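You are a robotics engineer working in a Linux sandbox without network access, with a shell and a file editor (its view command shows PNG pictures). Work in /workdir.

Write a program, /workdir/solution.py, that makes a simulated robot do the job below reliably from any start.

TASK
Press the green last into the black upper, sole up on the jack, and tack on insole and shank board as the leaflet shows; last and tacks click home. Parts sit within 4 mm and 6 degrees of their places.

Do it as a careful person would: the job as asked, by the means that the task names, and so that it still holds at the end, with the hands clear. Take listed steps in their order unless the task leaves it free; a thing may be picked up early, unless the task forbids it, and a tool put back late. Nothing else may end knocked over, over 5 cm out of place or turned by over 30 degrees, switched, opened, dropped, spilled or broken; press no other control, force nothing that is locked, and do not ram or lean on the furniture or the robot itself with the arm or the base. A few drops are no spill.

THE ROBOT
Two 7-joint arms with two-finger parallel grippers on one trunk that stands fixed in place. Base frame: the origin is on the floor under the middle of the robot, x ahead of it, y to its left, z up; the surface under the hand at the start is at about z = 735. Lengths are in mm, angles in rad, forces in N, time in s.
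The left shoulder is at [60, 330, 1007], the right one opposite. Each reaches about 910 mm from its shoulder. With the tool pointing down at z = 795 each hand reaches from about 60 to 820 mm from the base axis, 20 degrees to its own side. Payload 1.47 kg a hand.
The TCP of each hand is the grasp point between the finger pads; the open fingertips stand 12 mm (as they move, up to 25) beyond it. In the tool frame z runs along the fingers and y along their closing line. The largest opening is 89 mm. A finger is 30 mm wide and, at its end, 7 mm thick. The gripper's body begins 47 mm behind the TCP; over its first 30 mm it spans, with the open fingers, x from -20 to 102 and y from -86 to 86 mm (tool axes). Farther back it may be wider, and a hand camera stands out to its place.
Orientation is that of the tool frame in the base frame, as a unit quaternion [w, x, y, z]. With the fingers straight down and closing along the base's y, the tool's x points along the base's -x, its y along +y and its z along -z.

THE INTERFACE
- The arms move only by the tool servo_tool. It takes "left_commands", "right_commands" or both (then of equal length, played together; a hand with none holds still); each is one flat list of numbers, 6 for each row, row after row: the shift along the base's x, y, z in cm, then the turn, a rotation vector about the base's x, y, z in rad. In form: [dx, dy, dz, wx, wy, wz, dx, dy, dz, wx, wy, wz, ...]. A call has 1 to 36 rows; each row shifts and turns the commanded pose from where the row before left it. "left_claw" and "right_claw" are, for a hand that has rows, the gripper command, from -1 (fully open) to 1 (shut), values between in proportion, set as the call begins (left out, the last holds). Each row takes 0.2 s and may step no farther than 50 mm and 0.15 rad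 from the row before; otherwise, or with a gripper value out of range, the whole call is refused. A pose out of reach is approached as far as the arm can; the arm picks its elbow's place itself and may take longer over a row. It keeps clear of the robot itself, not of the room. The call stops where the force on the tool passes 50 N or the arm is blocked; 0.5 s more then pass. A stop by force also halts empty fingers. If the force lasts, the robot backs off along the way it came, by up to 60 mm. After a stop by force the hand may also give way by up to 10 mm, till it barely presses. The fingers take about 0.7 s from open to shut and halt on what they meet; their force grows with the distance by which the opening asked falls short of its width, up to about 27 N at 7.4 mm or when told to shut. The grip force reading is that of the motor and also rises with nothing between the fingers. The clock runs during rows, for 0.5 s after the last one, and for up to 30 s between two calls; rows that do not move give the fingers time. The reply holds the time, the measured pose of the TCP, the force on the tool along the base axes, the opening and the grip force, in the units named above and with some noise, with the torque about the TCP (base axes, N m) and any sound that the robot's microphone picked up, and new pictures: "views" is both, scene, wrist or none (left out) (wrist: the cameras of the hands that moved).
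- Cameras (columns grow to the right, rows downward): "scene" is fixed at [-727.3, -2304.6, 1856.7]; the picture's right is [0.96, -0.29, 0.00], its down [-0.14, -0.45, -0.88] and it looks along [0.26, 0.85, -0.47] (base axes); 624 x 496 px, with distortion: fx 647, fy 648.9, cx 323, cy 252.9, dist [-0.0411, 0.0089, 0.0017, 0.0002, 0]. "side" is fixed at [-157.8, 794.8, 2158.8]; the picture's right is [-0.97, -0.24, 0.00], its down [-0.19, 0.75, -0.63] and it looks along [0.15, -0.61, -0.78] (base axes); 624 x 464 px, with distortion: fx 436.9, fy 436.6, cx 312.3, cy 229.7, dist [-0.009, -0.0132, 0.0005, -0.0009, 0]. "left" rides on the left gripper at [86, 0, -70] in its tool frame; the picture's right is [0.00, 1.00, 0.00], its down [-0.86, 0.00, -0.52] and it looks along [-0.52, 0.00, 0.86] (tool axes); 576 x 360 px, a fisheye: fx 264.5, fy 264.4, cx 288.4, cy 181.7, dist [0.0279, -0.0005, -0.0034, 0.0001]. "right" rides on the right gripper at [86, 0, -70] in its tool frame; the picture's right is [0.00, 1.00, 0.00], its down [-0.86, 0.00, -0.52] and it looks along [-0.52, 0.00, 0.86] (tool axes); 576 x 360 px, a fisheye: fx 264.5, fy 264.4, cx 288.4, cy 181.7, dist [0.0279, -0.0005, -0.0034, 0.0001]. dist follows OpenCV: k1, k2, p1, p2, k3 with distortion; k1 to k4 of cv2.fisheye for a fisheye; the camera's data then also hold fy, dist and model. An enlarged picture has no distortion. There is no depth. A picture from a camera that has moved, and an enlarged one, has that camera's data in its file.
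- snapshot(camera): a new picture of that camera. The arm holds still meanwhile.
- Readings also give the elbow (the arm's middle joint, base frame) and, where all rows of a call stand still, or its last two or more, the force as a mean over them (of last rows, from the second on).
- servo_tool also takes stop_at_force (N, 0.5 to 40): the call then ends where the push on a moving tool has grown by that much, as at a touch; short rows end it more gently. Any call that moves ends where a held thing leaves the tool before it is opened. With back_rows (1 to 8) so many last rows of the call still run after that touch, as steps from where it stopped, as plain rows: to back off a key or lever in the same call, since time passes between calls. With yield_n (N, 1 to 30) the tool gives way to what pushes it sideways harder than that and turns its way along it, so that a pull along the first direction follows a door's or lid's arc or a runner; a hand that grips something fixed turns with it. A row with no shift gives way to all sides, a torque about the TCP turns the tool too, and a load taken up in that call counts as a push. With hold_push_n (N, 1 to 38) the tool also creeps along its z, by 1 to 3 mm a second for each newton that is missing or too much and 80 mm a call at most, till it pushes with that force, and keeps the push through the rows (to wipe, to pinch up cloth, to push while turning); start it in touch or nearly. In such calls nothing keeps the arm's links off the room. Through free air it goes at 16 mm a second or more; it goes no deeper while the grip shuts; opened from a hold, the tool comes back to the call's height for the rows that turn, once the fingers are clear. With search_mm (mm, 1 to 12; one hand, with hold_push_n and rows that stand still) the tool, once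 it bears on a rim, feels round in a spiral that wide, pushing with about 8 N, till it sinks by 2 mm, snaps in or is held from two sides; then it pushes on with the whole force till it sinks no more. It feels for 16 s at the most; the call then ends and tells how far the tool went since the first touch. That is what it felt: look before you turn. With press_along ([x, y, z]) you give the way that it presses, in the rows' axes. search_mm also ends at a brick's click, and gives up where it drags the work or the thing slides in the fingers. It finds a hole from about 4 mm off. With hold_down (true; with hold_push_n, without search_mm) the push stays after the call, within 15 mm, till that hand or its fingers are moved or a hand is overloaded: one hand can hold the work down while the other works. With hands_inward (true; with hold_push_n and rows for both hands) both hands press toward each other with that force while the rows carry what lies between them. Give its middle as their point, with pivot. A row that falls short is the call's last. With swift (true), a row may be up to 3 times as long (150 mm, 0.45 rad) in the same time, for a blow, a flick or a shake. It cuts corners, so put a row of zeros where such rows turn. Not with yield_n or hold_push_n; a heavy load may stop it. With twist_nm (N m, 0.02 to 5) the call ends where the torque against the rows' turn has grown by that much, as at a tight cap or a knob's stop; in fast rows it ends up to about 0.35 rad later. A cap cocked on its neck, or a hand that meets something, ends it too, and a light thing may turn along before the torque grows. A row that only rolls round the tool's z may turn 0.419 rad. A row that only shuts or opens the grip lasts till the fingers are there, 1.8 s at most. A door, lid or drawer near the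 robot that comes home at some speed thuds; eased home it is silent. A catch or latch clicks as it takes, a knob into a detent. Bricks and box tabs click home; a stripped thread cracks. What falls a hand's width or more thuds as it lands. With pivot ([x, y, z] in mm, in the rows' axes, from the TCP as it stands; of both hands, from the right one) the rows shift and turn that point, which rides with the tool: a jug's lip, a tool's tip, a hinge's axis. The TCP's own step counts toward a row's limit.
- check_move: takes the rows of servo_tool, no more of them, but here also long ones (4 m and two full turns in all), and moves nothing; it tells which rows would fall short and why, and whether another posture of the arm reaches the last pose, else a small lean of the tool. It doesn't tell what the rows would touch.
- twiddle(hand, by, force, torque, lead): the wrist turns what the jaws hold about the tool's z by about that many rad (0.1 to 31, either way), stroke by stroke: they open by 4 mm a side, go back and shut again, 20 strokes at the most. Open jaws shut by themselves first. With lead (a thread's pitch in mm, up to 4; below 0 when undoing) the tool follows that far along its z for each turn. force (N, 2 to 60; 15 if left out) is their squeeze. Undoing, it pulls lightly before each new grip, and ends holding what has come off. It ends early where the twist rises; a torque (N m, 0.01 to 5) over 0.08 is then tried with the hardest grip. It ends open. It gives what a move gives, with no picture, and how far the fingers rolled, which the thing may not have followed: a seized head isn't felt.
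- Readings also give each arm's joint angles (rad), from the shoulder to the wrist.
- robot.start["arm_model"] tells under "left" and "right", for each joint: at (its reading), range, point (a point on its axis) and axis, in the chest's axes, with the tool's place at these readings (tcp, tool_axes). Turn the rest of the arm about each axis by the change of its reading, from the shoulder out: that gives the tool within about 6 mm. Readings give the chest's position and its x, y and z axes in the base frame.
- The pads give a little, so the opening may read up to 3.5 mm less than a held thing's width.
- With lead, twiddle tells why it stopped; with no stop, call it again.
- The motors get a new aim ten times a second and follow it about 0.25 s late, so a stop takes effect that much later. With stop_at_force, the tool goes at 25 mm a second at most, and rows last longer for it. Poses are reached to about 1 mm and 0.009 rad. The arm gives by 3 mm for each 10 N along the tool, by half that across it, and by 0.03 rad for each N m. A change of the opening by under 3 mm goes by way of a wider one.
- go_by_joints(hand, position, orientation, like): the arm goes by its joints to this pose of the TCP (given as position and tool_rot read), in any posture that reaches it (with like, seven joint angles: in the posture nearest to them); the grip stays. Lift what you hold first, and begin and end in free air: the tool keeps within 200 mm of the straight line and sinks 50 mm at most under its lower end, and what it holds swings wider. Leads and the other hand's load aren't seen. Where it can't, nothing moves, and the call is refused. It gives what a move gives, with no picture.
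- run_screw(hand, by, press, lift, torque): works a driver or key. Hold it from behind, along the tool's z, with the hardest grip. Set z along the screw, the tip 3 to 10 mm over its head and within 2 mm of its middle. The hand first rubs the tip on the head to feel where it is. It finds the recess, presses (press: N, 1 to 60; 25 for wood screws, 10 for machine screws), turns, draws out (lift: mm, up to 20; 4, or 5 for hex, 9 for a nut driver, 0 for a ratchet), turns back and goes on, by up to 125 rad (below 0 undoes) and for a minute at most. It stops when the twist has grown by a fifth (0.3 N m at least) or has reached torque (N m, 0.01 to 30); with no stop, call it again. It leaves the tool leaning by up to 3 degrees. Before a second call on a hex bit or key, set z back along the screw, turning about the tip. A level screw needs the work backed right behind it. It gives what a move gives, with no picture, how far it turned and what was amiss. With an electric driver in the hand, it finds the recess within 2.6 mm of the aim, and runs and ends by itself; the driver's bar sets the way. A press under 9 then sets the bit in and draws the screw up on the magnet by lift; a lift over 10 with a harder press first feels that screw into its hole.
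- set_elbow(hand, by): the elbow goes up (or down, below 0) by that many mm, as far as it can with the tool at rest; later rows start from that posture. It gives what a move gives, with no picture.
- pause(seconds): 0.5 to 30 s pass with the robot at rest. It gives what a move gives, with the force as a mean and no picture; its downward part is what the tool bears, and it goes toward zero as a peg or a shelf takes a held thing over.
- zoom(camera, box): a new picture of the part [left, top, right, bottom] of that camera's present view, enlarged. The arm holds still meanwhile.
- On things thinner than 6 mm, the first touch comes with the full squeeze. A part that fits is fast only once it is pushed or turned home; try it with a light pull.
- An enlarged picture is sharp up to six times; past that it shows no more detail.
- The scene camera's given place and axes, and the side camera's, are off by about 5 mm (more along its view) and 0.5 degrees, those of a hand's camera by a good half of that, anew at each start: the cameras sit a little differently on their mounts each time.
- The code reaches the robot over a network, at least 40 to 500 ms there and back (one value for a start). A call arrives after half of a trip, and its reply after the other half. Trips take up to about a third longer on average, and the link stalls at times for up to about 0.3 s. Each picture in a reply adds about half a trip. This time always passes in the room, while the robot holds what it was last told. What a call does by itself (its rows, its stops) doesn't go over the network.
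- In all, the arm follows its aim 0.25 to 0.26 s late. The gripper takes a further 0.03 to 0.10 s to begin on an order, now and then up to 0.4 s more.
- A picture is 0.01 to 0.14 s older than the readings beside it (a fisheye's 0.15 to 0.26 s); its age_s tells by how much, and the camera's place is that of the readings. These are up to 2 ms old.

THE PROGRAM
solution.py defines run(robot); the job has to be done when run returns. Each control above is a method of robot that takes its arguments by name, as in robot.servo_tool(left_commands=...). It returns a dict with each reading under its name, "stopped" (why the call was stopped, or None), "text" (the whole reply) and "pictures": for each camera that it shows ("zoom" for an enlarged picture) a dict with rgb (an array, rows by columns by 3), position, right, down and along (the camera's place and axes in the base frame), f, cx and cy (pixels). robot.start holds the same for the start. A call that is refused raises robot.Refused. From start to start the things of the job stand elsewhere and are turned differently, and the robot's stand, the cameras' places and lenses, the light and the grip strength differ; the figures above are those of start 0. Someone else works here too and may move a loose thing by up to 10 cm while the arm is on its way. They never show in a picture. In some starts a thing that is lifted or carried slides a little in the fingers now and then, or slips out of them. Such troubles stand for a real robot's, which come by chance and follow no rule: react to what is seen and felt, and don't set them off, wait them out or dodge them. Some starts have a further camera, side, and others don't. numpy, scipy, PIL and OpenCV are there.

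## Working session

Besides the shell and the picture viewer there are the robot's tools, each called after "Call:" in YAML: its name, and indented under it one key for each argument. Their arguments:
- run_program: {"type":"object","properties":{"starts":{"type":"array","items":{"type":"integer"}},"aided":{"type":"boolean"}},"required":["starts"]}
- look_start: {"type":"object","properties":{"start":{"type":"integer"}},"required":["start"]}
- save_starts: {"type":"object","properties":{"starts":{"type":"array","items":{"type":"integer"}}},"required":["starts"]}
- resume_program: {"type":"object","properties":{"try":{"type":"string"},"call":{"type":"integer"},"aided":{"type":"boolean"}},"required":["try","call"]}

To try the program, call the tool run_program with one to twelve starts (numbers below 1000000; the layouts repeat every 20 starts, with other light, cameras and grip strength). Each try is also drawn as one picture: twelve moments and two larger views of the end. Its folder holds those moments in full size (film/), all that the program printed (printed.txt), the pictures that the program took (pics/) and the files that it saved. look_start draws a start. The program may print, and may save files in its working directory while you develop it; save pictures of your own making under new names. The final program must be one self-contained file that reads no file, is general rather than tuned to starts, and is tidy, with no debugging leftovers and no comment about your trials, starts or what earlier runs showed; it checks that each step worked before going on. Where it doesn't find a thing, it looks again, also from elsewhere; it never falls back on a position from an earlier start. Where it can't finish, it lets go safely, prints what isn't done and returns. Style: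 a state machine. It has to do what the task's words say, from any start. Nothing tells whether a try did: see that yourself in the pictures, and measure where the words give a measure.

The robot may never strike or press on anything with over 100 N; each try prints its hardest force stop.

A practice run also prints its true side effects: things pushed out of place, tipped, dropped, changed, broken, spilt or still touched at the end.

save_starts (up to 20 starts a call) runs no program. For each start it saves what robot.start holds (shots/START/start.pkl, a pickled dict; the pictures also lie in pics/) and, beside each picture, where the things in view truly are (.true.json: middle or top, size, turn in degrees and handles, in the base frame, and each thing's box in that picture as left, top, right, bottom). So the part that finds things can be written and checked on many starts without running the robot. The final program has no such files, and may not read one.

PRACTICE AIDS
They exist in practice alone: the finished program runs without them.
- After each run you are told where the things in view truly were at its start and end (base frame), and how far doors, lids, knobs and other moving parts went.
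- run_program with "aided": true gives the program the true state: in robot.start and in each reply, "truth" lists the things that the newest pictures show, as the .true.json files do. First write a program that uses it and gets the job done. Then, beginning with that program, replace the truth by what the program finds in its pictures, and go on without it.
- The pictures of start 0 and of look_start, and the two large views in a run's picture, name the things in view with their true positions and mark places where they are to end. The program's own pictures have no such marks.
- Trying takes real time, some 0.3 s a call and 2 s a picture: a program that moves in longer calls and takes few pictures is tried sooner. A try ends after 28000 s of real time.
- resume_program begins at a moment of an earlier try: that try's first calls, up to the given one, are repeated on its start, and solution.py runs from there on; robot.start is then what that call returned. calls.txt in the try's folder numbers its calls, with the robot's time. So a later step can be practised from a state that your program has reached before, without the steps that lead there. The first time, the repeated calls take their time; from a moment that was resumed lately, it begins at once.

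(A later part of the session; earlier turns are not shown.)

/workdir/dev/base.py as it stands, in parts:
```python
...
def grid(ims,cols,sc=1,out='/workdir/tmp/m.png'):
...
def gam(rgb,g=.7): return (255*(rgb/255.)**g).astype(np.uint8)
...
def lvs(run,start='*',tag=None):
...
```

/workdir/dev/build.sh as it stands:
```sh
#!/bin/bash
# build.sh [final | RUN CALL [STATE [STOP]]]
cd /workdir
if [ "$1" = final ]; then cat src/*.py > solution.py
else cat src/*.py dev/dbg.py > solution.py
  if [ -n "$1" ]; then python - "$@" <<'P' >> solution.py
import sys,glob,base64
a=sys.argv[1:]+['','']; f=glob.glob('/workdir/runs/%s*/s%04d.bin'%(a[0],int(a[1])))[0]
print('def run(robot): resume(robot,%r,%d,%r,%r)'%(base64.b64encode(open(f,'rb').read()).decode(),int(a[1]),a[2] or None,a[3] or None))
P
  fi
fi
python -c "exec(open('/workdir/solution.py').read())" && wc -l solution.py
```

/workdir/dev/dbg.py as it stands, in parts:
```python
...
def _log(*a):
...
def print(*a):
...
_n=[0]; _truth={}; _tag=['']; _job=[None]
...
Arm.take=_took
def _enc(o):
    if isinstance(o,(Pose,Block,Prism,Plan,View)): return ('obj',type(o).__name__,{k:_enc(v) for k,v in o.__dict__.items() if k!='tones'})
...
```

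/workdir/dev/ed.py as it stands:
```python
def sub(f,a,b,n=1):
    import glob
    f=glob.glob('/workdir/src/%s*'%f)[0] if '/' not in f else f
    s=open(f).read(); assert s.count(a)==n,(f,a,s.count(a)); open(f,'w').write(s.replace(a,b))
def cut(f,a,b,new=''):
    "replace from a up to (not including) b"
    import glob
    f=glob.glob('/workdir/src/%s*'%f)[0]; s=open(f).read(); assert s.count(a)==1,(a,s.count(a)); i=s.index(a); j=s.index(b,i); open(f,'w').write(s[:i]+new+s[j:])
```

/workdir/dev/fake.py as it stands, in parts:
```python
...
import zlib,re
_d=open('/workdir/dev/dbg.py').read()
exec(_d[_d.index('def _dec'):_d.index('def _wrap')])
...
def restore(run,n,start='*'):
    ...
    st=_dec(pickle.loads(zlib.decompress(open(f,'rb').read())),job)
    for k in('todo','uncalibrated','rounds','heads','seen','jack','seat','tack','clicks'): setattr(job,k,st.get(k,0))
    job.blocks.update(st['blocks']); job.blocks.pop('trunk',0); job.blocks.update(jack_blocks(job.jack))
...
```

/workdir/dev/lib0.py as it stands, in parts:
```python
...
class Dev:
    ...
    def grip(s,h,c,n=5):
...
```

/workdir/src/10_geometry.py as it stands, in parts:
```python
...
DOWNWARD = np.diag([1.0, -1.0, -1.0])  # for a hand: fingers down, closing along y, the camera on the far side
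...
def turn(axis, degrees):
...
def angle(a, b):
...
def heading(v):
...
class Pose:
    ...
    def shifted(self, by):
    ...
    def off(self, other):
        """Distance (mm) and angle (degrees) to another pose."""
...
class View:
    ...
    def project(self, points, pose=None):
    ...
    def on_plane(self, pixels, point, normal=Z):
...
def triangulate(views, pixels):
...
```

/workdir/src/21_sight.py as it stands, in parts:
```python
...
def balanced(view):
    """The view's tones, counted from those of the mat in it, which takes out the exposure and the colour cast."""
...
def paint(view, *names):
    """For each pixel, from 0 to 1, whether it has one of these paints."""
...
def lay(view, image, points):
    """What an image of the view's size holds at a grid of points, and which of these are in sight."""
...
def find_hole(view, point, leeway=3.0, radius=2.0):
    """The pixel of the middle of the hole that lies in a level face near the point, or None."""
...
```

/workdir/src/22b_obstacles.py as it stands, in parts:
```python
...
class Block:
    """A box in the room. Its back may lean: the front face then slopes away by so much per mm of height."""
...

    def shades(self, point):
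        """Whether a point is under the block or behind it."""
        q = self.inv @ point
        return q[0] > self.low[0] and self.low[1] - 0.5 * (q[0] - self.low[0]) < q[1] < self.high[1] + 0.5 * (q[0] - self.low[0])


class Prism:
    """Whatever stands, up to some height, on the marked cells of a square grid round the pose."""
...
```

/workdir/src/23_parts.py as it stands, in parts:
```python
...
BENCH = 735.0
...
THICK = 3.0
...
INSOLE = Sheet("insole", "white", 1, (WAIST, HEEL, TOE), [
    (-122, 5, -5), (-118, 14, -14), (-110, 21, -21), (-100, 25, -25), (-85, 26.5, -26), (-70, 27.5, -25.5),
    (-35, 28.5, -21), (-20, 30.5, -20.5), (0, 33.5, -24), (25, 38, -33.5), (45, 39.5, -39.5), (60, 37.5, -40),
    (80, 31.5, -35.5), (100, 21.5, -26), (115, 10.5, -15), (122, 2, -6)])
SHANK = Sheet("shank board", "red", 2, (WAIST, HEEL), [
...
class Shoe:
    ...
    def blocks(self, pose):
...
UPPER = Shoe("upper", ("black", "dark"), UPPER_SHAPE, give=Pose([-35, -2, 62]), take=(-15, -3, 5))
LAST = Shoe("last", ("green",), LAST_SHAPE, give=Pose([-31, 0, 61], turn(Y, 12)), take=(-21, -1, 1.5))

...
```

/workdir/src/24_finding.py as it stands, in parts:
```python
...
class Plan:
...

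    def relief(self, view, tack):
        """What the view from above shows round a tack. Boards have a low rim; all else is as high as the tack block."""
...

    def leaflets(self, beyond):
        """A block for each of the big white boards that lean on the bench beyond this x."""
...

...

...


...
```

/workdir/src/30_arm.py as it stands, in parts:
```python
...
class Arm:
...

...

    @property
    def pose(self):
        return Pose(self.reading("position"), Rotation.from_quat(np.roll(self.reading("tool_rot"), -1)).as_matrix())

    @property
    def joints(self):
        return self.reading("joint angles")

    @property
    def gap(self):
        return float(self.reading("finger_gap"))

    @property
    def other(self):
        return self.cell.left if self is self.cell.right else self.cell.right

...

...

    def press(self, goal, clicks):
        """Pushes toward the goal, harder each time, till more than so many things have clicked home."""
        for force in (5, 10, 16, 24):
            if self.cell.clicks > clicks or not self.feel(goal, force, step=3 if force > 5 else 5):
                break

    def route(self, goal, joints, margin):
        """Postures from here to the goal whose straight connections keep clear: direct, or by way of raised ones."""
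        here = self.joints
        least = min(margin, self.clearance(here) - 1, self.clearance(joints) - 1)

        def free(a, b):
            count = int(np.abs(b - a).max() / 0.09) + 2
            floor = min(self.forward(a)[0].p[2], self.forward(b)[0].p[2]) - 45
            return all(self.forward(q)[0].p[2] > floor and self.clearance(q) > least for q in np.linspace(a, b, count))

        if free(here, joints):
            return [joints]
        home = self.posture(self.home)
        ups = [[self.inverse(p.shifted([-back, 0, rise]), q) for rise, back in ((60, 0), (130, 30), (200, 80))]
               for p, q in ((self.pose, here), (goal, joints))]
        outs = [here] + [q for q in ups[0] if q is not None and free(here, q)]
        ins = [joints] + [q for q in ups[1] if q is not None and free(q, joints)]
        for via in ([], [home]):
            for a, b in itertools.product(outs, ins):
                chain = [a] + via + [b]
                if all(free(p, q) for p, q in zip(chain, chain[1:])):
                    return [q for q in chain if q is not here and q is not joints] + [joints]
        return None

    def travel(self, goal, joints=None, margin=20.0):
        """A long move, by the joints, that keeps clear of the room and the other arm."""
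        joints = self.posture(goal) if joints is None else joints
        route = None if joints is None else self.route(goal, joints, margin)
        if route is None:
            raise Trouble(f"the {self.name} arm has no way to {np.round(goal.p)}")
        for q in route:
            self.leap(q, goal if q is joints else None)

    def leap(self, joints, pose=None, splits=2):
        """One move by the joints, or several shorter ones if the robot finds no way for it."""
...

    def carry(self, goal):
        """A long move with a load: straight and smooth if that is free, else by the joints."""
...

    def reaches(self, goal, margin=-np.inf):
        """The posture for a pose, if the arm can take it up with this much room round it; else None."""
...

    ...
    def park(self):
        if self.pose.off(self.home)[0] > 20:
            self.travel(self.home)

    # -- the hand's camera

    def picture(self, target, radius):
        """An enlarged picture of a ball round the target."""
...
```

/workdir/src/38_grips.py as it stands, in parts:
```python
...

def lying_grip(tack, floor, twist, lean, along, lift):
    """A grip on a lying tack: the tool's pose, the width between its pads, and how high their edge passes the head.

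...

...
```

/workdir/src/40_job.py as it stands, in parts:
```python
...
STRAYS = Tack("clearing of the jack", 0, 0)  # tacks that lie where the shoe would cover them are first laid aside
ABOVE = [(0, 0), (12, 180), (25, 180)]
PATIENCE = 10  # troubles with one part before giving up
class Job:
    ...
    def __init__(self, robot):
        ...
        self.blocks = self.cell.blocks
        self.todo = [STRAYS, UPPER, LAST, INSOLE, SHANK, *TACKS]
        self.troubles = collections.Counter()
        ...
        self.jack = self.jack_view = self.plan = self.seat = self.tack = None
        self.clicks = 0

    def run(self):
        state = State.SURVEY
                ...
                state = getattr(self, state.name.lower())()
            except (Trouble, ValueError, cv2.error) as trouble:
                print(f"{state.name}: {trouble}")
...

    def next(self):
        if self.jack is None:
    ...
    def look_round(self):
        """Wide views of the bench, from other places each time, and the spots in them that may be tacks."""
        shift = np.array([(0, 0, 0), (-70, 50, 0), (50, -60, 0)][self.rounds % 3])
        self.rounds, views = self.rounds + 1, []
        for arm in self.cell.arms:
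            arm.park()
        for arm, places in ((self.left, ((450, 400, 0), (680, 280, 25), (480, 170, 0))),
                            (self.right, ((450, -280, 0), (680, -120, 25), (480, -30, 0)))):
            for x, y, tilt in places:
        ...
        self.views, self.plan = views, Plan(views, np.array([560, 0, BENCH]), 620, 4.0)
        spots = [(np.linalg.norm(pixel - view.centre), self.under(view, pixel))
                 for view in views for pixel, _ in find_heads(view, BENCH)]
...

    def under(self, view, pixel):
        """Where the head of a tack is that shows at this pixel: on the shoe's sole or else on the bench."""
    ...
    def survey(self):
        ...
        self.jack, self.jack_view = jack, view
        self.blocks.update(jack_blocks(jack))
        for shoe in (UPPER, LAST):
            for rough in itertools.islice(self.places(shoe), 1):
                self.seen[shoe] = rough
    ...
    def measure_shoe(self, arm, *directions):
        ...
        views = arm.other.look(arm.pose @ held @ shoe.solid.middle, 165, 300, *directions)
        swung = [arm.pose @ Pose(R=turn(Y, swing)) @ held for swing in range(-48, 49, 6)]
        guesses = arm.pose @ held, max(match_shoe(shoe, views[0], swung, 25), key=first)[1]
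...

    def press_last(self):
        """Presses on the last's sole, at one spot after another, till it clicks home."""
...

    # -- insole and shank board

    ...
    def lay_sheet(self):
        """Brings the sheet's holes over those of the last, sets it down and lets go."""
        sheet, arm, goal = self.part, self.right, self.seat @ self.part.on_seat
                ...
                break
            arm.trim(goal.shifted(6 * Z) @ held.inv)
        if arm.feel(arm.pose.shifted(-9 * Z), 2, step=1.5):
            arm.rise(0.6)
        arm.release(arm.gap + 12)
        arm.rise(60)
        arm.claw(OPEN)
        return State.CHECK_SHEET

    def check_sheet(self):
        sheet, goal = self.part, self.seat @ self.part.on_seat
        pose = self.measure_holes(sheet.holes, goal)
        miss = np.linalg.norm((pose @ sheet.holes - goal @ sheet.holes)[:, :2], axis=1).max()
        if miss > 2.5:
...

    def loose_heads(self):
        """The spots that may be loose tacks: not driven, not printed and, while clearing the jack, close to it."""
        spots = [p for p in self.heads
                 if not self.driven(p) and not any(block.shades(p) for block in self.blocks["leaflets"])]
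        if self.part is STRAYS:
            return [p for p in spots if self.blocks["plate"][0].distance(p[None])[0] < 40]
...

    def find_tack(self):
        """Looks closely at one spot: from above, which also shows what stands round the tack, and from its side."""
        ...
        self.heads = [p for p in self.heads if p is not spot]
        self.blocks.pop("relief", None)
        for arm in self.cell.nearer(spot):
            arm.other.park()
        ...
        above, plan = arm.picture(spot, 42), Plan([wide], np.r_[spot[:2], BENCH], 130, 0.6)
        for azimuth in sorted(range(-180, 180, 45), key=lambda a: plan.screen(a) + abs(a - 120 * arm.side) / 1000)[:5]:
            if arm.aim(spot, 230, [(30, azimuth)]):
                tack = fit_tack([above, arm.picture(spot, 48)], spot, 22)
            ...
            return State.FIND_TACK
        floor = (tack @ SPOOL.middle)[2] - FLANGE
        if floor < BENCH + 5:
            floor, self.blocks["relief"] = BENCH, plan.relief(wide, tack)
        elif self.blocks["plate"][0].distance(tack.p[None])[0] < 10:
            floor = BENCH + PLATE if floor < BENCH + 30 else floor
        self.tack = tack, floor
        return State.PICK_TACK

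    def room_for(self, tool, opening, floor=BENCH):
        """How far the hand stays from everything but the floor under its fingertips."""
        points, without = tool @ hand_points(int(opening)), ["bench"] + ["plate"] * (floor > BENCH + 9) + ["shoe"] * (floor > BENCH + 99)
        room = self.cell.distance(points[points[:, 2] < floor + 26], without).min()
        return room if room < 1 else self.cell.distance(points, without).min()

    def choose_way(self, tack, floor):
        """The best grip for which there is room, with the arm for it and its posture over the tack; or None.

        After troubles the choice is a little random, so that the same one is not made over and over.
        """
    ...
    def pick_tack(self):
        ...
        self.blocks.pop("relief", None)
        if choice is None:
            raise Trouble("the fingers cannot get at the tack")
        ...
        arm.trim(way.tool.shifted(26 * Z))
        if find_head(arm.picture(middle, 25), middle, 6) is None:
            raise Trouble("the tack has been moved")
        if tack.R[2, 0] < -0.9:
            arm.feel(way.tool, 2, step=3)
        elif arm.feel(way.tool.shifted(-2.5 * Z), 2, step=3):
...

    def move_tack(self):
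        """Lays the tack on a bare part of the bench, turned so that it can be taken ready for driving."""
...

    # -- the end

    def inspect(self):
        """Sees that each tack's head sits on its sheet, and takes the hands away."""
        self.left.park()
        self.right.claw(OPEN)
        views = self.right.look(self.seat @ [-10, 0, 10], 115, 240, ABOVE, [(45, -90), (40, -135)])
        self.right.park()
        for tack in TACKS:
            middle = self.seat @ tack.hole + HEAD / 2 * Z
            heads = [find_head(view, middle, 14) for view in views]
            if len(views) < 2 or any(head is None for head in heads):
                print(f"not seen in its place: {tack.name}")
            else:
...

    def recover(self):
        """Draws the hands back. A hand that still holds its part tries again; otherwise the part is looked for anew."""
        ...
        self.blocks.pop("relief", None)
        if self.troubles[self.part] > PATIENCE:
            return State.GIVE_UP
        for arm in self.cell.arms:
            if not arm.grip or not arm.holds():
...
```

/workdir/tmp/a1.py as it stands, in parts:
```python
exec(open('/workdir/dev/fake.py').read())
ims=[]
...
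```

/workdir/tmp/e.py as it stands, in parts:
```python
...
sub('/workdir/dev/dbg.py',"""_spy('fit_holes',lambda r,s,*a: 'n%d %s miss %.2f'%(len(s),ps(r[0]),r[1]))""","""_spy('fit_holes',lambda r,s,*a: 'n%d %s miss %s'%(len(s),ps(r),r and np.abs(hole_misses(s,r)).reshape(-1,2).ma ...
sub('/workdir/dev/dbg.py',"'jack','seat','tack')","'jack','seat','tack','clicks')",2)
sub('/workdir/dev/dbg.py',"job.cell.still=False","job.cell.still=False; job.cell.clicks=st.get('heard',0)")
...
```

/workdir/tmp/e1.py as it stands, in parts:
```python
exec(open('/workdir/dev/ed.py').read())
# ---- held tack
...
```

```bash
cd /workdir; cat > tmp/e2.py <<'E'
exec(open('/workdir/dev/ed.py').read())
# ---- arm
cut('30_','    def press(self, goal, clicks):','    def leap(','''    def press(self, goal, clicks):
        """Pushes toward the goal, harder each time, till so many things have clicked home."""
        for force in (5, 10, 16, 24):
            if self.cell.clicks >= clicks or not self.feel(goal, force, step=3 if force > 5 else 5):
                break

    def route(self, goal, joints, margin):
        """Postures from here to the goal whose straight connections keep clear: direct, or by way of drawn-back ones."""
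        here = self.joints
        least = min(margin, self.clearance(here) - 1, self.clearance(joints) - 1)

        def free(a, b):
            count = int(np.abs(b - a).max() / 0.09) + 2
            floor = min(self.forward(a)[0].p[2], self.forward(b)[0].p[2]) - 45
            return all(self.forward(q)[0].p[2] > floor and self.clearance(q) > least for q in np.linspace(a, b, count))

        def drawn_back(pose, start):
            shifts = 60 * Z, [-30, 0, 130], [-80, 0, 200], -80 * pose.R[:, 2], [0, 110 * self.side, 60]
            postures = (self.inverse(pose.shifted(shift), start) for shift in shifts)
            return [start] + [q for q in postures if q is not None and free(start, q)]

        if free(here, joints):
            return [joints]
        outs, ins, home = drawn_back(self.pose, here), drawn_back(goal, joints), self.posture(self.home)
        chains = itertools.chain(
            ([a, b] for a, b in itertools.product(outs, ins) if free(a, b)),
            ([a, home, b] for a in outs if free(a, home) for b in ins if free(home, b)))
        chain = next(chains, None)
        return chain and [q for q in chain if q is not here and q is not joints] + [joints]

    def travel(self, goal, joints=None):
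        """A long move, by the joints, that keeps clear of the room and the other arm."""
        joints = self.posture(goal) if joints is None else joints
        route = joints is not None and (self.route(goal, joints, 20) or self.route(goal, joints, 8))
        if not route:
            raise Trouble(f"the {self.name} arm has no way to {np.round(goal.p)}")
        for q in route:
            self.leap(q, goal if q is joints else None)

''')
cut('30_','    def carry(self, goal):','    def reaches(','''    def sweep(self, goal, joints):
        """Poses along the straight line to the goal, which turn as the hand would on its way to this posture."""
        count = int(max(self.pose.off(goal)[0] / 25, np.abs(joints - self.joints).sum() / 0.13)) + 2
        places, postures = np.linspace(self.pose.p, goal.p, count), np.linspace(self.joints, joints, count)
        return [Pose(p, self.forward(q)[0].R) for p, q in zip(places[1:-1], postures[1:-1])] + [goal]

    def carry(self, goal, joints=None):
        """A long move with a load: straight and smooth if that is free, else by the joints."""
        joints = self.posture(goal) if joints is None else joints
        for poses in [self.line(goal, step=25, swing=0.1)] + ([] if joints is None else [self.sweep(goal, joints)]):
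            path = self.follow(poses, self.joints)
            room = path and self.ease(path[-1]) > 0.12 and [self.clearance(q) for q in [self.joints] + path]
            if room and min(room) > min(20.0, room[0] - 1, room[-1] - 1):
                stopped = self.play(poses)
                if stopped:
                    raise Trouble(f"the {self.name} arm was stopped on its way ({stopped})")
                break
        if max(self.pose.off(goal)) > 6:
            self.travel(goal, joints)

''')
sub('30_','''        if self.pose.off(self.home)[0] > 20:
            self.travel(self.home)
''','''        if self.pose.off(self.home)[0] > 20:
            if not self.other.grip and not self.route(self.home, self.posture(self.home), 20):
                with contextlib.suppress(Trouble):
                    self.other.travel(self.other.home)
            self.travel(self.home)
''')
sub('23_','give=Pose([-31, 0, 61]','give=Pose([-27, 0, 61]')
# ---- relief on boards
cut('24_','    def relief(self, view, tack):','    def leaflets(','''    def relief(self, view, tack, on_mat):
        """What the view from above shows round a tack. Boards have a low rim; all else is as high as the tack block."""
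        q = tack.inv @ view.on_plane(view.project(self.points), tack.p, tack.R[:, 2])

        def near(by):
            return (q[..., 0] > -HEAD - by) & (q[..., 0] < PIN + by) & (np.abs(q[..., 1]) < by + np.where(q[..., 0] < by, FLANGE, 1.5))

        bare = self.painted([view], "mat or its glow") | near(2)
        if not on_mat:
            bare |= self.even_ground(view, near(2), near(6))
        marked = cv2.morphologyEx(np.uint8(~bare), cv2.MORPH_OPEN, disc(2))
        islands = ndimage.binary_fill_holes(marked == 0) & (marked > 0)
        sheets = cv2.morphologyEx(marked * (self.white | self.painted([view], "red")), cv2.MORPH_OPEN, disc(4))
        high = islands | (sheets > 0) | (cv2.erode(marked, disc(12 / self.grain)) > 0) if on_mat else marked > 0
        return [Prism(Pose(self.middle), marked > 0, self.grain, 4.5), Prism(Pose(self.middle), high, self.grain, 22)]

    def even_ground(self, view, inner, outer):
        """The region without sharp edges that fills most of the ring between two masks."""
        laid = cv2.GaussianBlur(lay(view, balanced(view), self.points)[0], (0, 0), 0.7 / self.grain)
        slope = np.linalg.norm(np.gradient(laid, self.grain, axis=(0, 1)), axis=(0, -1))
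        labels = ndimage.label(ndimage.binary_opening((slope < 0.05) & ~inner, disc(1.5 / self.grain)))[0]
        counts = np.bincount(labels[outer], minlength=2)[1:]
        return ndimage.binary_dilation(labels == 1 + counts.argmax(), disc(1.5 / self.grain))

''')
sub('22b','''    def shades(self, point):
        """Whether a point is under the block or behind it."""
        q = self.inv @ point
        return q[0] > self.low[0] and self.low[1] - 0.5 * (q[0] - self.low[0]) < q[1] < self.high[1] + 0.5 * (q[0] - self.low[0])
''','''    def shades(self, point):
        """Whether a point is under the block or behind it."""
        behind, left, _ = self.inv @ point - self.low
        return behind > 0 and -behind / 2 < left < self.high[1] - self.low[1] + behind / 2
''')
# ---- job
J='40_'
sub(J,'except (Trouble, ValueError, cv2.error) as trouble:','except Exception as trouble:  # whatever goes wrong, the hands must end up safe')
sub(J,'''        self.clicks = 0

''','''
''')
cut(J,'''    @property
    def clicked(self):''','    def next(self):','''    @property
    def placed(self):
        """The parts that are on the jack once the present one is."""
        return [part for part in PARTS if part not in self.todo[1:]]

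    @property
    def latches(self):
        """How many things should have clicked home by the end of the present step."""
        return sum(part is LAST or part in TACKS for part in self.placed)

    def finished(self):
        print(f"done: {self.todo.pop(0).name}")
        return State.NEXT

''')
sub(J,'self.todo = [STRAYS, UPPER, LAST, INSOLE, SHANK, *TACKS]','self.todo = [STRAYS, *PARTS]')
sub(J,'''ABOVE = [(0, 0)''','''PARTS = (UPPER, LAST, INSOLE, SHANK, *TACKS)
ABOVE = [(0, 0)''')
sub(J,'''        for arm in self.cell.arms:
            arm.park()
        for arm, places in''','''        for arm in self.cell.arms:
            arm.park()
            arm.claw(OPEN)
        for arm, places in''')
cut(J,'        spots = [(np.linalg.norm(pixel - view.centre)','    def under(','''        self.spot_heads()

    def spot_heads(self):
        """Notes the spots in the wide views that may be tacks, but not those printed on a leaflet."""
        spots = []
        for view in self.views:
            for pixel, mask in find_heads(view, BENCH):
                spot, around = self.under(view, pixel), cv2.dilate(np.uint8(mask), disc(10)) > mask
                if paint(view, "mat")[around].mean() > 0.4 or not any(b.shades(spot) for b in self.blocks["leaflets"]):
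                    spots.append((np.linalg.norm(pixel - view.centre), spot))
        self.heads = []
        for _, spot in sorted(spots, key=first):
            if all(np.linalg.norm(spot - other) > 15 for other in self.heads):
                self.heads.append(spot)

''')
sub(J,'"""Wide views of the bench, from other places each time, and the spots in them that may be tacks."""','"""Wide views of the bench, from other places each time."""')
sub(J,'''        self.blocks.update(jack_blocks(jack))
        for shoe''','''        self.blocks.update(jack_blocks(jack))
        self.spot_heads()
        for shoe''')
sub(J,'range(-48, 49, 6)','range(-78, 79, 6)')
cut(J,'    def press_last(self):','    # -- insole','''    def press_home(self, seat):
        """Presses with shut fingers on the tacks and on the sole, till all that should have clicked home has."""
        sole = THICK * sum(isinstance(part, Sheet) for part in self.placed)
        spots = [tack.hole + HEAD * Z for tack in TACKS[::-1] if tack in self.placed]
        for spot in spots + [np.array([x, 0, sole]) for x in (-47, -66, 40, -66)]:
            if self.cell.clicks >= self.latches:
                break
            tool = seat @ Pose(spot + tip_reach(0) * Z, DOWNWARD)
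            arm = next((arm for arm in (self.right, self.left) if arm.posture(tool) is not None), self.right)
            arm.other.park()
            arm.claw(0)
            arm.carry(tool.shifted(50 * Z))
            arm.press(tool.shifted(-12 * Z), self.latches)
            arm.glide(tool.shifted(60 * Z), step=20)
        for arm in self.cell.arms:
            arm.claw(OPEN)

    def press_last(self):
        seat = self.jack @ SEAT_ON_JACK
        self.press_home(seat)
        self.seat = self.measure_holes(LAST_HOLES, seat)
        if self.cell.clicks < self.latches and self.seat.p[2] > seat.p[2] + 2:
            raise Trouble("the last has not gone home")
        return self.finished()

''')
sub(J,'''            arm.trim(goal.shifted(6 * Z) @ held.inv)
        if arm.feel(arm.pose.shifted(-9 * Z), 2, step=1.5):
            arm.rise(0.6)
''','''            arm.trim(goal.shifted(4 * Z) @ held.inv)
''')
sub(J,'"""Brings the sheet\'s holes over those of the last, sets it down and lets go."""','"""Brings the sheet\'s holes over those of the last and lets go, the fingertips just clear of the shoe."""')
sub(J,'''        arm.rise(60)
        arm.claw(OPEN)
        return State.CHECK_SHEET''','''        arm.rise(60)
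        return State.CHECK_SHEET''')
sub(J,'''        pose = self.measure_holes(sheet.holes, goal)
''','''        self.press_home(self.seat)
        pose = self.measure_holes(sheet.holes, goal)
''')
sub(J,'''        """The spots that may be loose tacks: not driven, not printed and, while clearing the jack, close to it."""
        spots = [p for p in self.heads
                 if not self.driven(p) and not any(block.shades(p) for block in self.blocks["leaflets"])]
''','''        """The spots that may be loose tacks; while the jack is being cleared, only those close to it."""
        spots = [p for p in self.heads if not self.driven(p)]
''')
sub(J,'''        for azimuth in sorted(range(-180, 180, 45), key=lambda a: plan.screen(a) + abs(a - 120 * arm.side) / 1000)[:5]:
''','''        screened = {a: plan.screen(a) + plan.screen(a + 180) / 2 + abs(a - 120 * arm.side) / 1000 for a in range(-180, 180, 45)}
        for azimuth in sorted(screened, key=screened.get)[:5]:
''')
cut(J,'        floor = (tack @ SPOOL.middle)[2] - FLANGE','    def choose_way(','''        floor = (tack @ SPOOL.middle)[2] - FLANGE
        if floor < BENCH + 4:
            floor, self.blocks["relief"] = BENCH, plan.relief(wide, tack, on_mat=True)
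        elif self.blocks["plate"][0].distance(tack.p[None])[0] < 10:
            floor = BENCH + PLATE if floor < BENCH + 30 else floor
        elif floor < BENCH + 30 and not stands(tack):
            self.blocks["relief"] = plan.relief(wide, tack, on_mat=False)
        self.tack = tack, floor
        return State.PICK_TACK

    def room_for(self, tool, opening, floor=BENCH, without=()):
        """How far the hand stays from everything but the floor under its fingertips."""
        points = tool @ hand_points(int(opening))
        without = [*without, *(name for name, over in (("bench", -9), ("plate", 9), ("shoe", 99)) if floor > BENCH + over)]
        room = self.cell.distance(points[points[:, 2] < floor + 26], without).min()
        return room if room < 1 else self.cell.distance(points, without).min()

''')
sub('38_','''def lying_grip(''','''def stands(tack):
    return tack.R[2, 0] < -0.9


def lying_grip(''')
sub('38_','    if tack.R[2, 0] < -0.9:\n        for yaw','    if stands(tack):\n        for yaw')
sub(J,'        if tack.R[2, 0] < -0.9:','        if stands(tack):')
sub(J,'''        self.blocks.pop("relief", None)
        if choice is None:''','''        if choice is None:''')
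sub(J,'''        if find_head(arm.picture(middle, 25), middle, 6) is None:
            raise Trouble("the tack has been moved")
''','''        sight = np.linspace(middle, arm.pose @ CAMERA.p, 40)[3:]
        if self.cell.distance(sight, ["bench", "shoe"]).min() > 1 and not find_head(arm.picture(middle, 25), middle, 6):
            raise Trouble("the tack has been moved")
        self.blocks.pop("relief", None)
''')
cut(J,'    def move_tack(self):','    # -- the end','''    def bare_spots(self, near):
        """Places on the mat for a tack, best first: roomy, within easy reach and near to a point."""
        room = ndimage.distance_transform_edt(self.plan.mat) * self.plan.grain
        spots, room = self.plan.points[room > 22] + FLANGE * Z, room[room > 22]
        room = np.min([room, self.cell.distance(spots, ["bench"]) - 10, cdist(spots, self.heads + [near]).min(1) - 15], axis=0)
        far = np.maximum(np.abs(np.linalg.norm(spots[:, :2], axis=1) - 540) - 180, 0)
        worth = np.minimum(room, 42) - np.linalg.norm(spots - near, axis=1) / 30 - far / 6
        worth[room < 22] = -np.inf
        while np.isfinite(worth).any():
            spot = spots[worth.argmax()]
            worth[np.linalg.norm(spots - spot, axis=1) < 25] = -np.inf
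            yield spot

    def move_tack(self):
        """Lays the tack on a bare part of the bench, turned so that it can be taken ready for driving."""
        arm = self.holder
        held, source = arm.grip.held, arm.grip.source
        for spot, yaw in itertools.product(itertools.islice(self.bare_spots(source.p), 60), (180, 135, 225, 90, 270)):
            tack = tack_pose(spot, turn(Z, yaw) @ X)
            R = turn(Z, yaw - heading(source.R[:, 0])) @ (source @ held.inv).R
            tool = Pose(np.r_[(tack.p - R @ held.p)[:2], BENCH - (arm.skin(1) @ R[2]).min()], R)
            again = next(tack_ways(tack, BENCH)).tool
            if (min(self.room_for(tool, arm.gap + 14), self.room_for(again, 26, without=(UPPER, LAST))) > 8
                    and arm.posture(tool) is not None and arm.reaches(tool.shifted(50 * Z), 10) is not None
                    and self.hover([again])):
                break
        else:
            raise Trouble("there is no bare place for the tack")
        arm.carry(tool.shifted(max(50, arm.pose.p[2] - tool.p[2]) * Z))
        arm.glide(tool.shifted(20 * Z), step=20)
        arm.set_down(tool.shifted(-3 * Z), arm.gap + 14)
        self.heads.insert(0, spot)
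        self.troubles[self.part] += 0.5
        return State.FIND_TACK if self.troubles[self.part] < PATIENCE else State.GIVE_UP

    def drive_tack(self):
        """Brings the pin over its hole, as both cameras see them, and pushes the tack home."""
        arm, expected = self.holder, self.seat @ self.part.hole
        held, hole, aim = arm.grip.held, expected, expected
        upright = held.R[2, 0] > 0.7

        def over(spot, height):
            return Pose(spot + height * Z - R @ (held @ (PIN * X)), R)

        arm.other.park()
        for azimuth in arm.side * (np.array([0, 20, -20, 40, -40]) + (20 if upright else 90)):
            R = pin_down(held, azimuth)
            joints = arm.reaches(over(hole, 50), 12)
            if joints is not None and arm.follow([over(hole, -PIN)], joints):
                break
        else:
            raise Trouble("the hand cannot get over the hole")
        arm.carry(over(hole, 50), joints)
        sides = [sorted((azimuth + by, azimuth - by), key=lambda a: np.cos(np.radians(a))) for by in (115, 135, 90, 60)]
        arm.glide(over(hole, 18), step=15)
        if not arm.other.aim(hole + 10 * Z, 210, [(tilt, a) for tilt in (60, 50) for pair in sides for a in pair]):
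            raise Trouble("the other camera cannot get a view of the hole")
        arm.feel(over(hole, 7), 2, step=3)
        for _ in range(5):
            views = [arm.picture(hole + 12 * Z, 24), arm.other.picture(hole + 12 * Z, 26)]
            held = fit_held_tack(views, arm.pose, held)
            pixels = [find_hole(view, hole, 4.5) for view in views]
            if held is None or any(pixel is None for pixel in pixels):
                raise Trouble("the pin or its hole cannot be made out")
            hole = triangulate(views, pixels)
            aim = hole + np.clip((expected - hole) / 2, -0.8, 0.8) * [1, 1, 0]
            askew = angle(arm.pose.R @ held.R[:, 0], -Z)
            if askew > 20:
                raise Trouble("the tack has turned in the fingers")
            if askew < 6 and np.linalg.norm((arm.pose @ held @ (PIN * X) - aim)[:2]) < 0.7:
                break
            R = R if askew < 6 else pin_down(held, azimuth)
            arm.trim(over(aim, 6))
        self.sink(arm, arm.pose.shifted((over(aim, -PIN).p[2] - arm.pose.p[2]) * Z), heading(expected - hole))
        self.seat = self.seat.shifted((arm.pose @ held @ (PIN * X) - expected) * [1, 1, 0])
        arm.release(28)
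        arm.glide(arm.pose @ Pose(-45 * Z), step=15)
        arm.rise(50)
        self.blocks[self.part] = [Block(Pose(hole), (-7, 7), (-7, 7), (0, 18))]
        return State.PRESS_TACK

    def sink(self, arm, home, toward):
        """Pushes the tack down to its home. Where the pin is stopped it feels for the hole round about."""
        ring = [turn(Z, toward + by) @ X * 1.7 for by in (0, 60, -60, 120, -120, 180)]
        for shift in ring + [0 * X]:
            arm.feel(arm.pose.shifted((home.p[2] - 2 - arm.pose.p[2]) * Z), 4, step=2.5)
            short = arm.pose.p[2] - home.p[2]
            if short < 5:
                return arm.press(arm.pose.shifted(-(short + 7) * Z), self.latches)
            arm.rise(3)
            arm.trim(home.shifted(shift + (short + 3) * Z))
        raise Trouble("the pin does not find its hole")

    def misplaced(self, tacks):
        """Those of these tacks whose heads are not seen sitting on their sheet."""
        self.left.park()
        views = self.right.look(self.seat @ [-10, 0, 10], 115, 240, ABOVE, [(45, -90), (40, -135), (40, 180)])
        self.right.park()

        def sits(middle):
            heads = [find_head(view, middle, 14) for view in views]
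            return len(views) > 1 and all(heads) and np.linalg.norm(triangulate(views, [h[0] for h in heads]) - middle) < 5

        return [tack for tack in tacks if not sits(self.seat @ tack.hole + HEAD / 2 * Z)]

    def press_tack(self):
        """A tack that has clicked is home. One that has not is pressed on its head and then looked at."""
        self.press_home(self.seat)
        if self.cell.clicks < self.latches and self.misplaced([self.part]):
            del self.blocks[self.part]
            raise Trouble(f"the {self.part.name} has not gone home")
        return self.finished()

''')
cut(J,'    def inspect(self):','    def recover(self):','''    def inspect(self):
        """Sees that the tacks' heads sit on their sheets, and takes the hands away."""
        self.press_home(self.seat)
        misplaced = self.misplaced(TACKS)
        if misplaced and self.cell.clicks < self.latches:
            self.todo = misplaced
            raise Trouble("a tack has come out")
        print(f"{self.cell.clicks} of {self.latches} clicks heard, {len(TACKS) - len(misplaced)} tacks seen in their places")
        return State.DONE

''')
sub(J,'''        if self.troubles[self.part] > PATIENCE:
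            return State.GIVE_UP
        for arm''','''        if self.troubles[self.part] > PATIENCE:
            return State.GIVE_UP
        for arm''')
sub('/workdir/dev/dbg.py',",'seat','tack','clicks')",",'seat','tack')",2)
sub('/workdir/dev/fake.py',",'seat','tack','clicks')",",'seat','tack')")
E
python tmp/e2.py; dev/build.sh; cat > tmp/a4.py <<'E'
exec(open('/workdir/dev/fake.py').read())
import time
# move_tack where it failed
for s,n in((0,91),(10,89),(5,None),(6,None),(1,None),(11,304)):
    if n is None: n=int([l for l in open('runs/025_start%d/log.txt'%s) if ' MOVE_TACK ' in l][0].split()[0])
    j=restore(25,n,s); a=j.holder; a.set_down=lambda *k:None; j.cell.robot.verbose=True; t=time.time()
    try: j.move_tack(); print(s,a.name,a.grip.source.p,'->',j.heads[0],'%.1fs'%(time.time()-t))
    except Trouble as e: print(s,e)
j=restore(25,324,5); j.cell.robot.verbose=True; j.left.park(); print('parked')
# carries to the hole
for s in range(12):
  for l in open('runs/025_start%d/log.txt'%s):
    if re.match(r'\d+ t\d+ DRIVE_TACK',l):
        j=restore(25,int(l.split()[0]),s); a=j.holder; log=[]
        pl,tv=a.play,a.travel
        a.play=lambda P,**k:(log.append('rows%d'%len(P)),pl(P,**k))[1]; a.travel=lambda *k:(log.append('TRAVEL'),tv(*k))[1]
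        def stop(*k,**kk): raise Trouble('ok')
        a.glide=stop
        try: j.drive_tack()
        except Trouble as e: print(s,l.split()[0],a.name,log,e,a.joints.round(1))
E
python tmp/a4.py
```

```text
2087 solution.py
0 left [499.32  72.56 741.16] -> [480.   200.   741.05] 1.1s
10 left [295.84 134.87 741.93] -> [588.   212.   741.05] 1.1s
5 left [556.51  89.92 745.79] -> [684.   -96.   741.05] 0.7s
6 right [426.1   47.31 747.05] -> [576.    12.   741.05] 0.7s
1 right [ 478.23 -221.79  740.38] -> [ 424.   -240.    741.05] 0.4s
11 right [ 433.13 -294.09  741.91] -> [ 380.   -280.    741.05] 0.3s
  go left [ 360.  489. 1120.] [-0.14 -0.47 -0.26  2.03 -0.11  1.57 -0.37]
  go left [ 360.  379. 1060.] [-0.08 -0.6  -0.06  2.31 -0.04  1.43 -0.12]
parked
1 384 right ['rows20'] ok [-0.5  0.8  0.9  1.9  1.4  0.9 -2.5]
1 456 right ['rows24'] ok [ 0.9  0.4 -0.6  2.3  2.   1.6 -2.6]
1 610 right ['rows23'] ok [-0.5  1.1  1.   1.6  1.   0.8 -2.3]
2 293 right ['rows18'] ok [ 0.1  0.4  0.5  2.3  2.   1.1 -2.8]
2 361 right ['rows53'] ok [-0.2  0.5  0.9  2.2  2.   1.  -2.8]
3 291 right ['rows56'] ok [-0.1  0.6  0.3  2.   1.6  1.4 -2.5]
3 332 right ['rows18'] ok [-0.3  0.3  0.5  2.3  1.7  1.3 -2.6]
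3 370 right ['rows26'] ok [-0.5  1.   0.9  1.7  1.1  1.  -2.3]
3 411 right ['TRAVEL'] ok [-0.   0.7  0.2  1.7  1.6  1.4 -2.4]
4 302 right ['rows21'] ok [ 0.1  0.2  0.2  2.5  1.9  1.4 -2.7]
4 351 right ['rows23'] ok [ 0.2  0.2  0.2  2.5  1.9  1.4 -2.7]
6 324 right ['rows53'] ok [-0.2  0.3  0.7  2.4  1.9  1.2 -2.7]
8 334 right ['rows21'] ok [-0.1  0.6  0.9  2.1  2.   0.8 -2.9]
9 305 right ['rows19'] ok [-0.2  0.6  0.9  2.1  1.8  0.9 -2.7]
11 347 right ['rows23'] ok [ 0.6  0.6 -0.6  2.   1.9  1.7 -2.5]
11 419 right ['rows24'] ok [-0.6  0.5  0.9  2.3  1.6  1.2 -2.7]
11 463 right ['rows28'] ok [-0.3  0.4  0.5  2.3  1.6  1.3 -2.6]
```

```bash
cd /workdir; cat > tmp/e3.py <<'E'
exec(open('/workdir/dev/ed.py').read())
J='40_'
sub(J,'''        arm.rise(60)
        return State.CHECK_SHEET''','''        arm.rise(60)
        arm.claw(OPEN)
        return State.CHECK_SHEET''')
sub(J,'''        worth[room < 22] = -np.inf
''','''        worth[(room < 22) | self.by_jack(spots, 8)] = -np.inf
''')
cut(J,'    def loose_heads(self):','    def find_tack(','''    def by_jack(self, spots, margin=0):
        return self.blocks["plate"][0].distance(np.atleast_2d(spots)) < 40 + margin

    def loose_heads(self):
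        """The spots that may be loose tacks; while the jack is being cleared, only those close to it."""
        return [p for p in self.heads if not self.driven(p) and (self.part is not STRAYS or self.by_jack(p))]

''')
s=open('/workdir/dev/dbg.py').read()
s=s.replace("def _enc(o):","""_carry=Arm.carry
def _carried(self,*a):
    n=_n[0]; _carry(self,*a)
    if _tag[0] in('DRIVE_TACK','MOVE_TACK','TURN_SHOE','SEAT_SHOE'): _log('   [%d] carried in %d calls'%(_n[0],_n[0]-n),np.round(self.joints,1).tolist(),'room %.0f'%self.clearance(self.joints))
Arm.carry=_carried
def _enc(o):""")
open('/workdir/dev/dbg.py','w').write(s)
E
python tmp/e3.py; dev/build.sh; cat > tmp/a5.py <<'E'
exec(open('/workdir/dev/base.py').read())
V={v.n:v for v in lvs(25,2,'FIND_TACK')}
w=V[406]; spot=np.array([488,-288,747.]); t=fit_tack([V[407],V[410]],spot,22); print(t@SPOOL.middle,heading(t.R[:,0]))
ims=[]
def show(w,t):
    m=t@SPOOL.middle; P=Plan([w],np.r_[m[:2],BENCH],130,.6); r=P.relief(w,t,False)
    im=gam(lay(w,w.rgb,P.points)[0]); im2=im.copy(); im2[r[1].field<0]//=3; ims.extend([im[::-1,::-1],im2[::-1,::-1]])
show(w,t)
# pretend a tack lies on the insole rest
V=lvs(25,3,'FIND_TACK'); w=V[0]
show(w,tack_pose(w.on_plane(w.centre,747*Z)+[40,90,0],X))
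grid(ims,4,.85)
E
python tmp/a5.py
```

```text
2093 solution.py
[ 485.26 -287.05  746.66] -71.34344391442043
```

View /workdir/tmp/m.png

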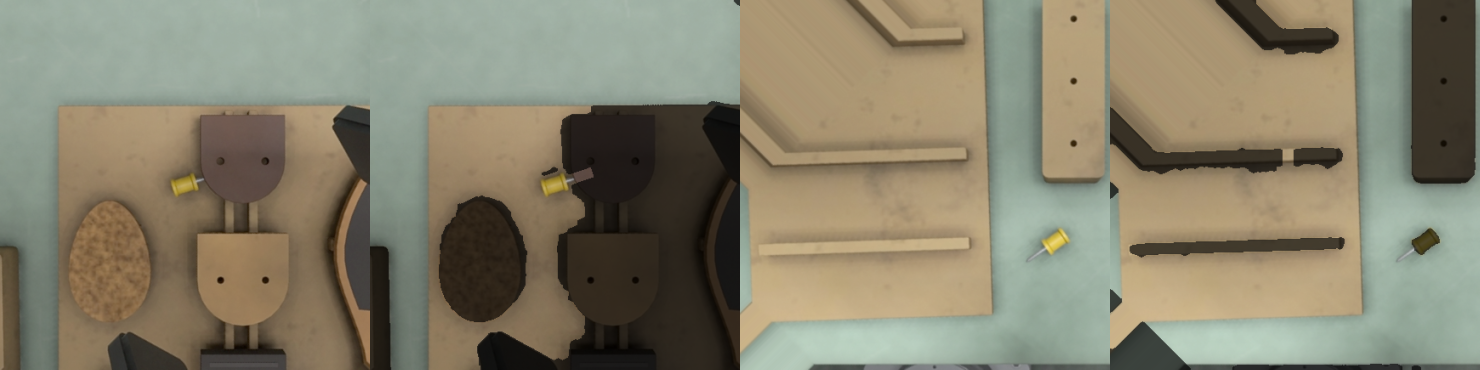

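```bash
cd /workdir; python - <<'E'
exec(open('/workdir/dev/ed.py').read())
sub('24_','marked = cv2.morphologyEx(np.uint8(~bare), cv2.MORPH_OPEN, disc(2))','marked = cv2.morphologyEx(np.uint8(~bare), cv2.MORPH_OPEN, disc(2 if on_mat else 4))')
E
dev/build.sh; python -m pyflakes solution.py 2>/dev/null | head
```

```text
2093 solution.py
```

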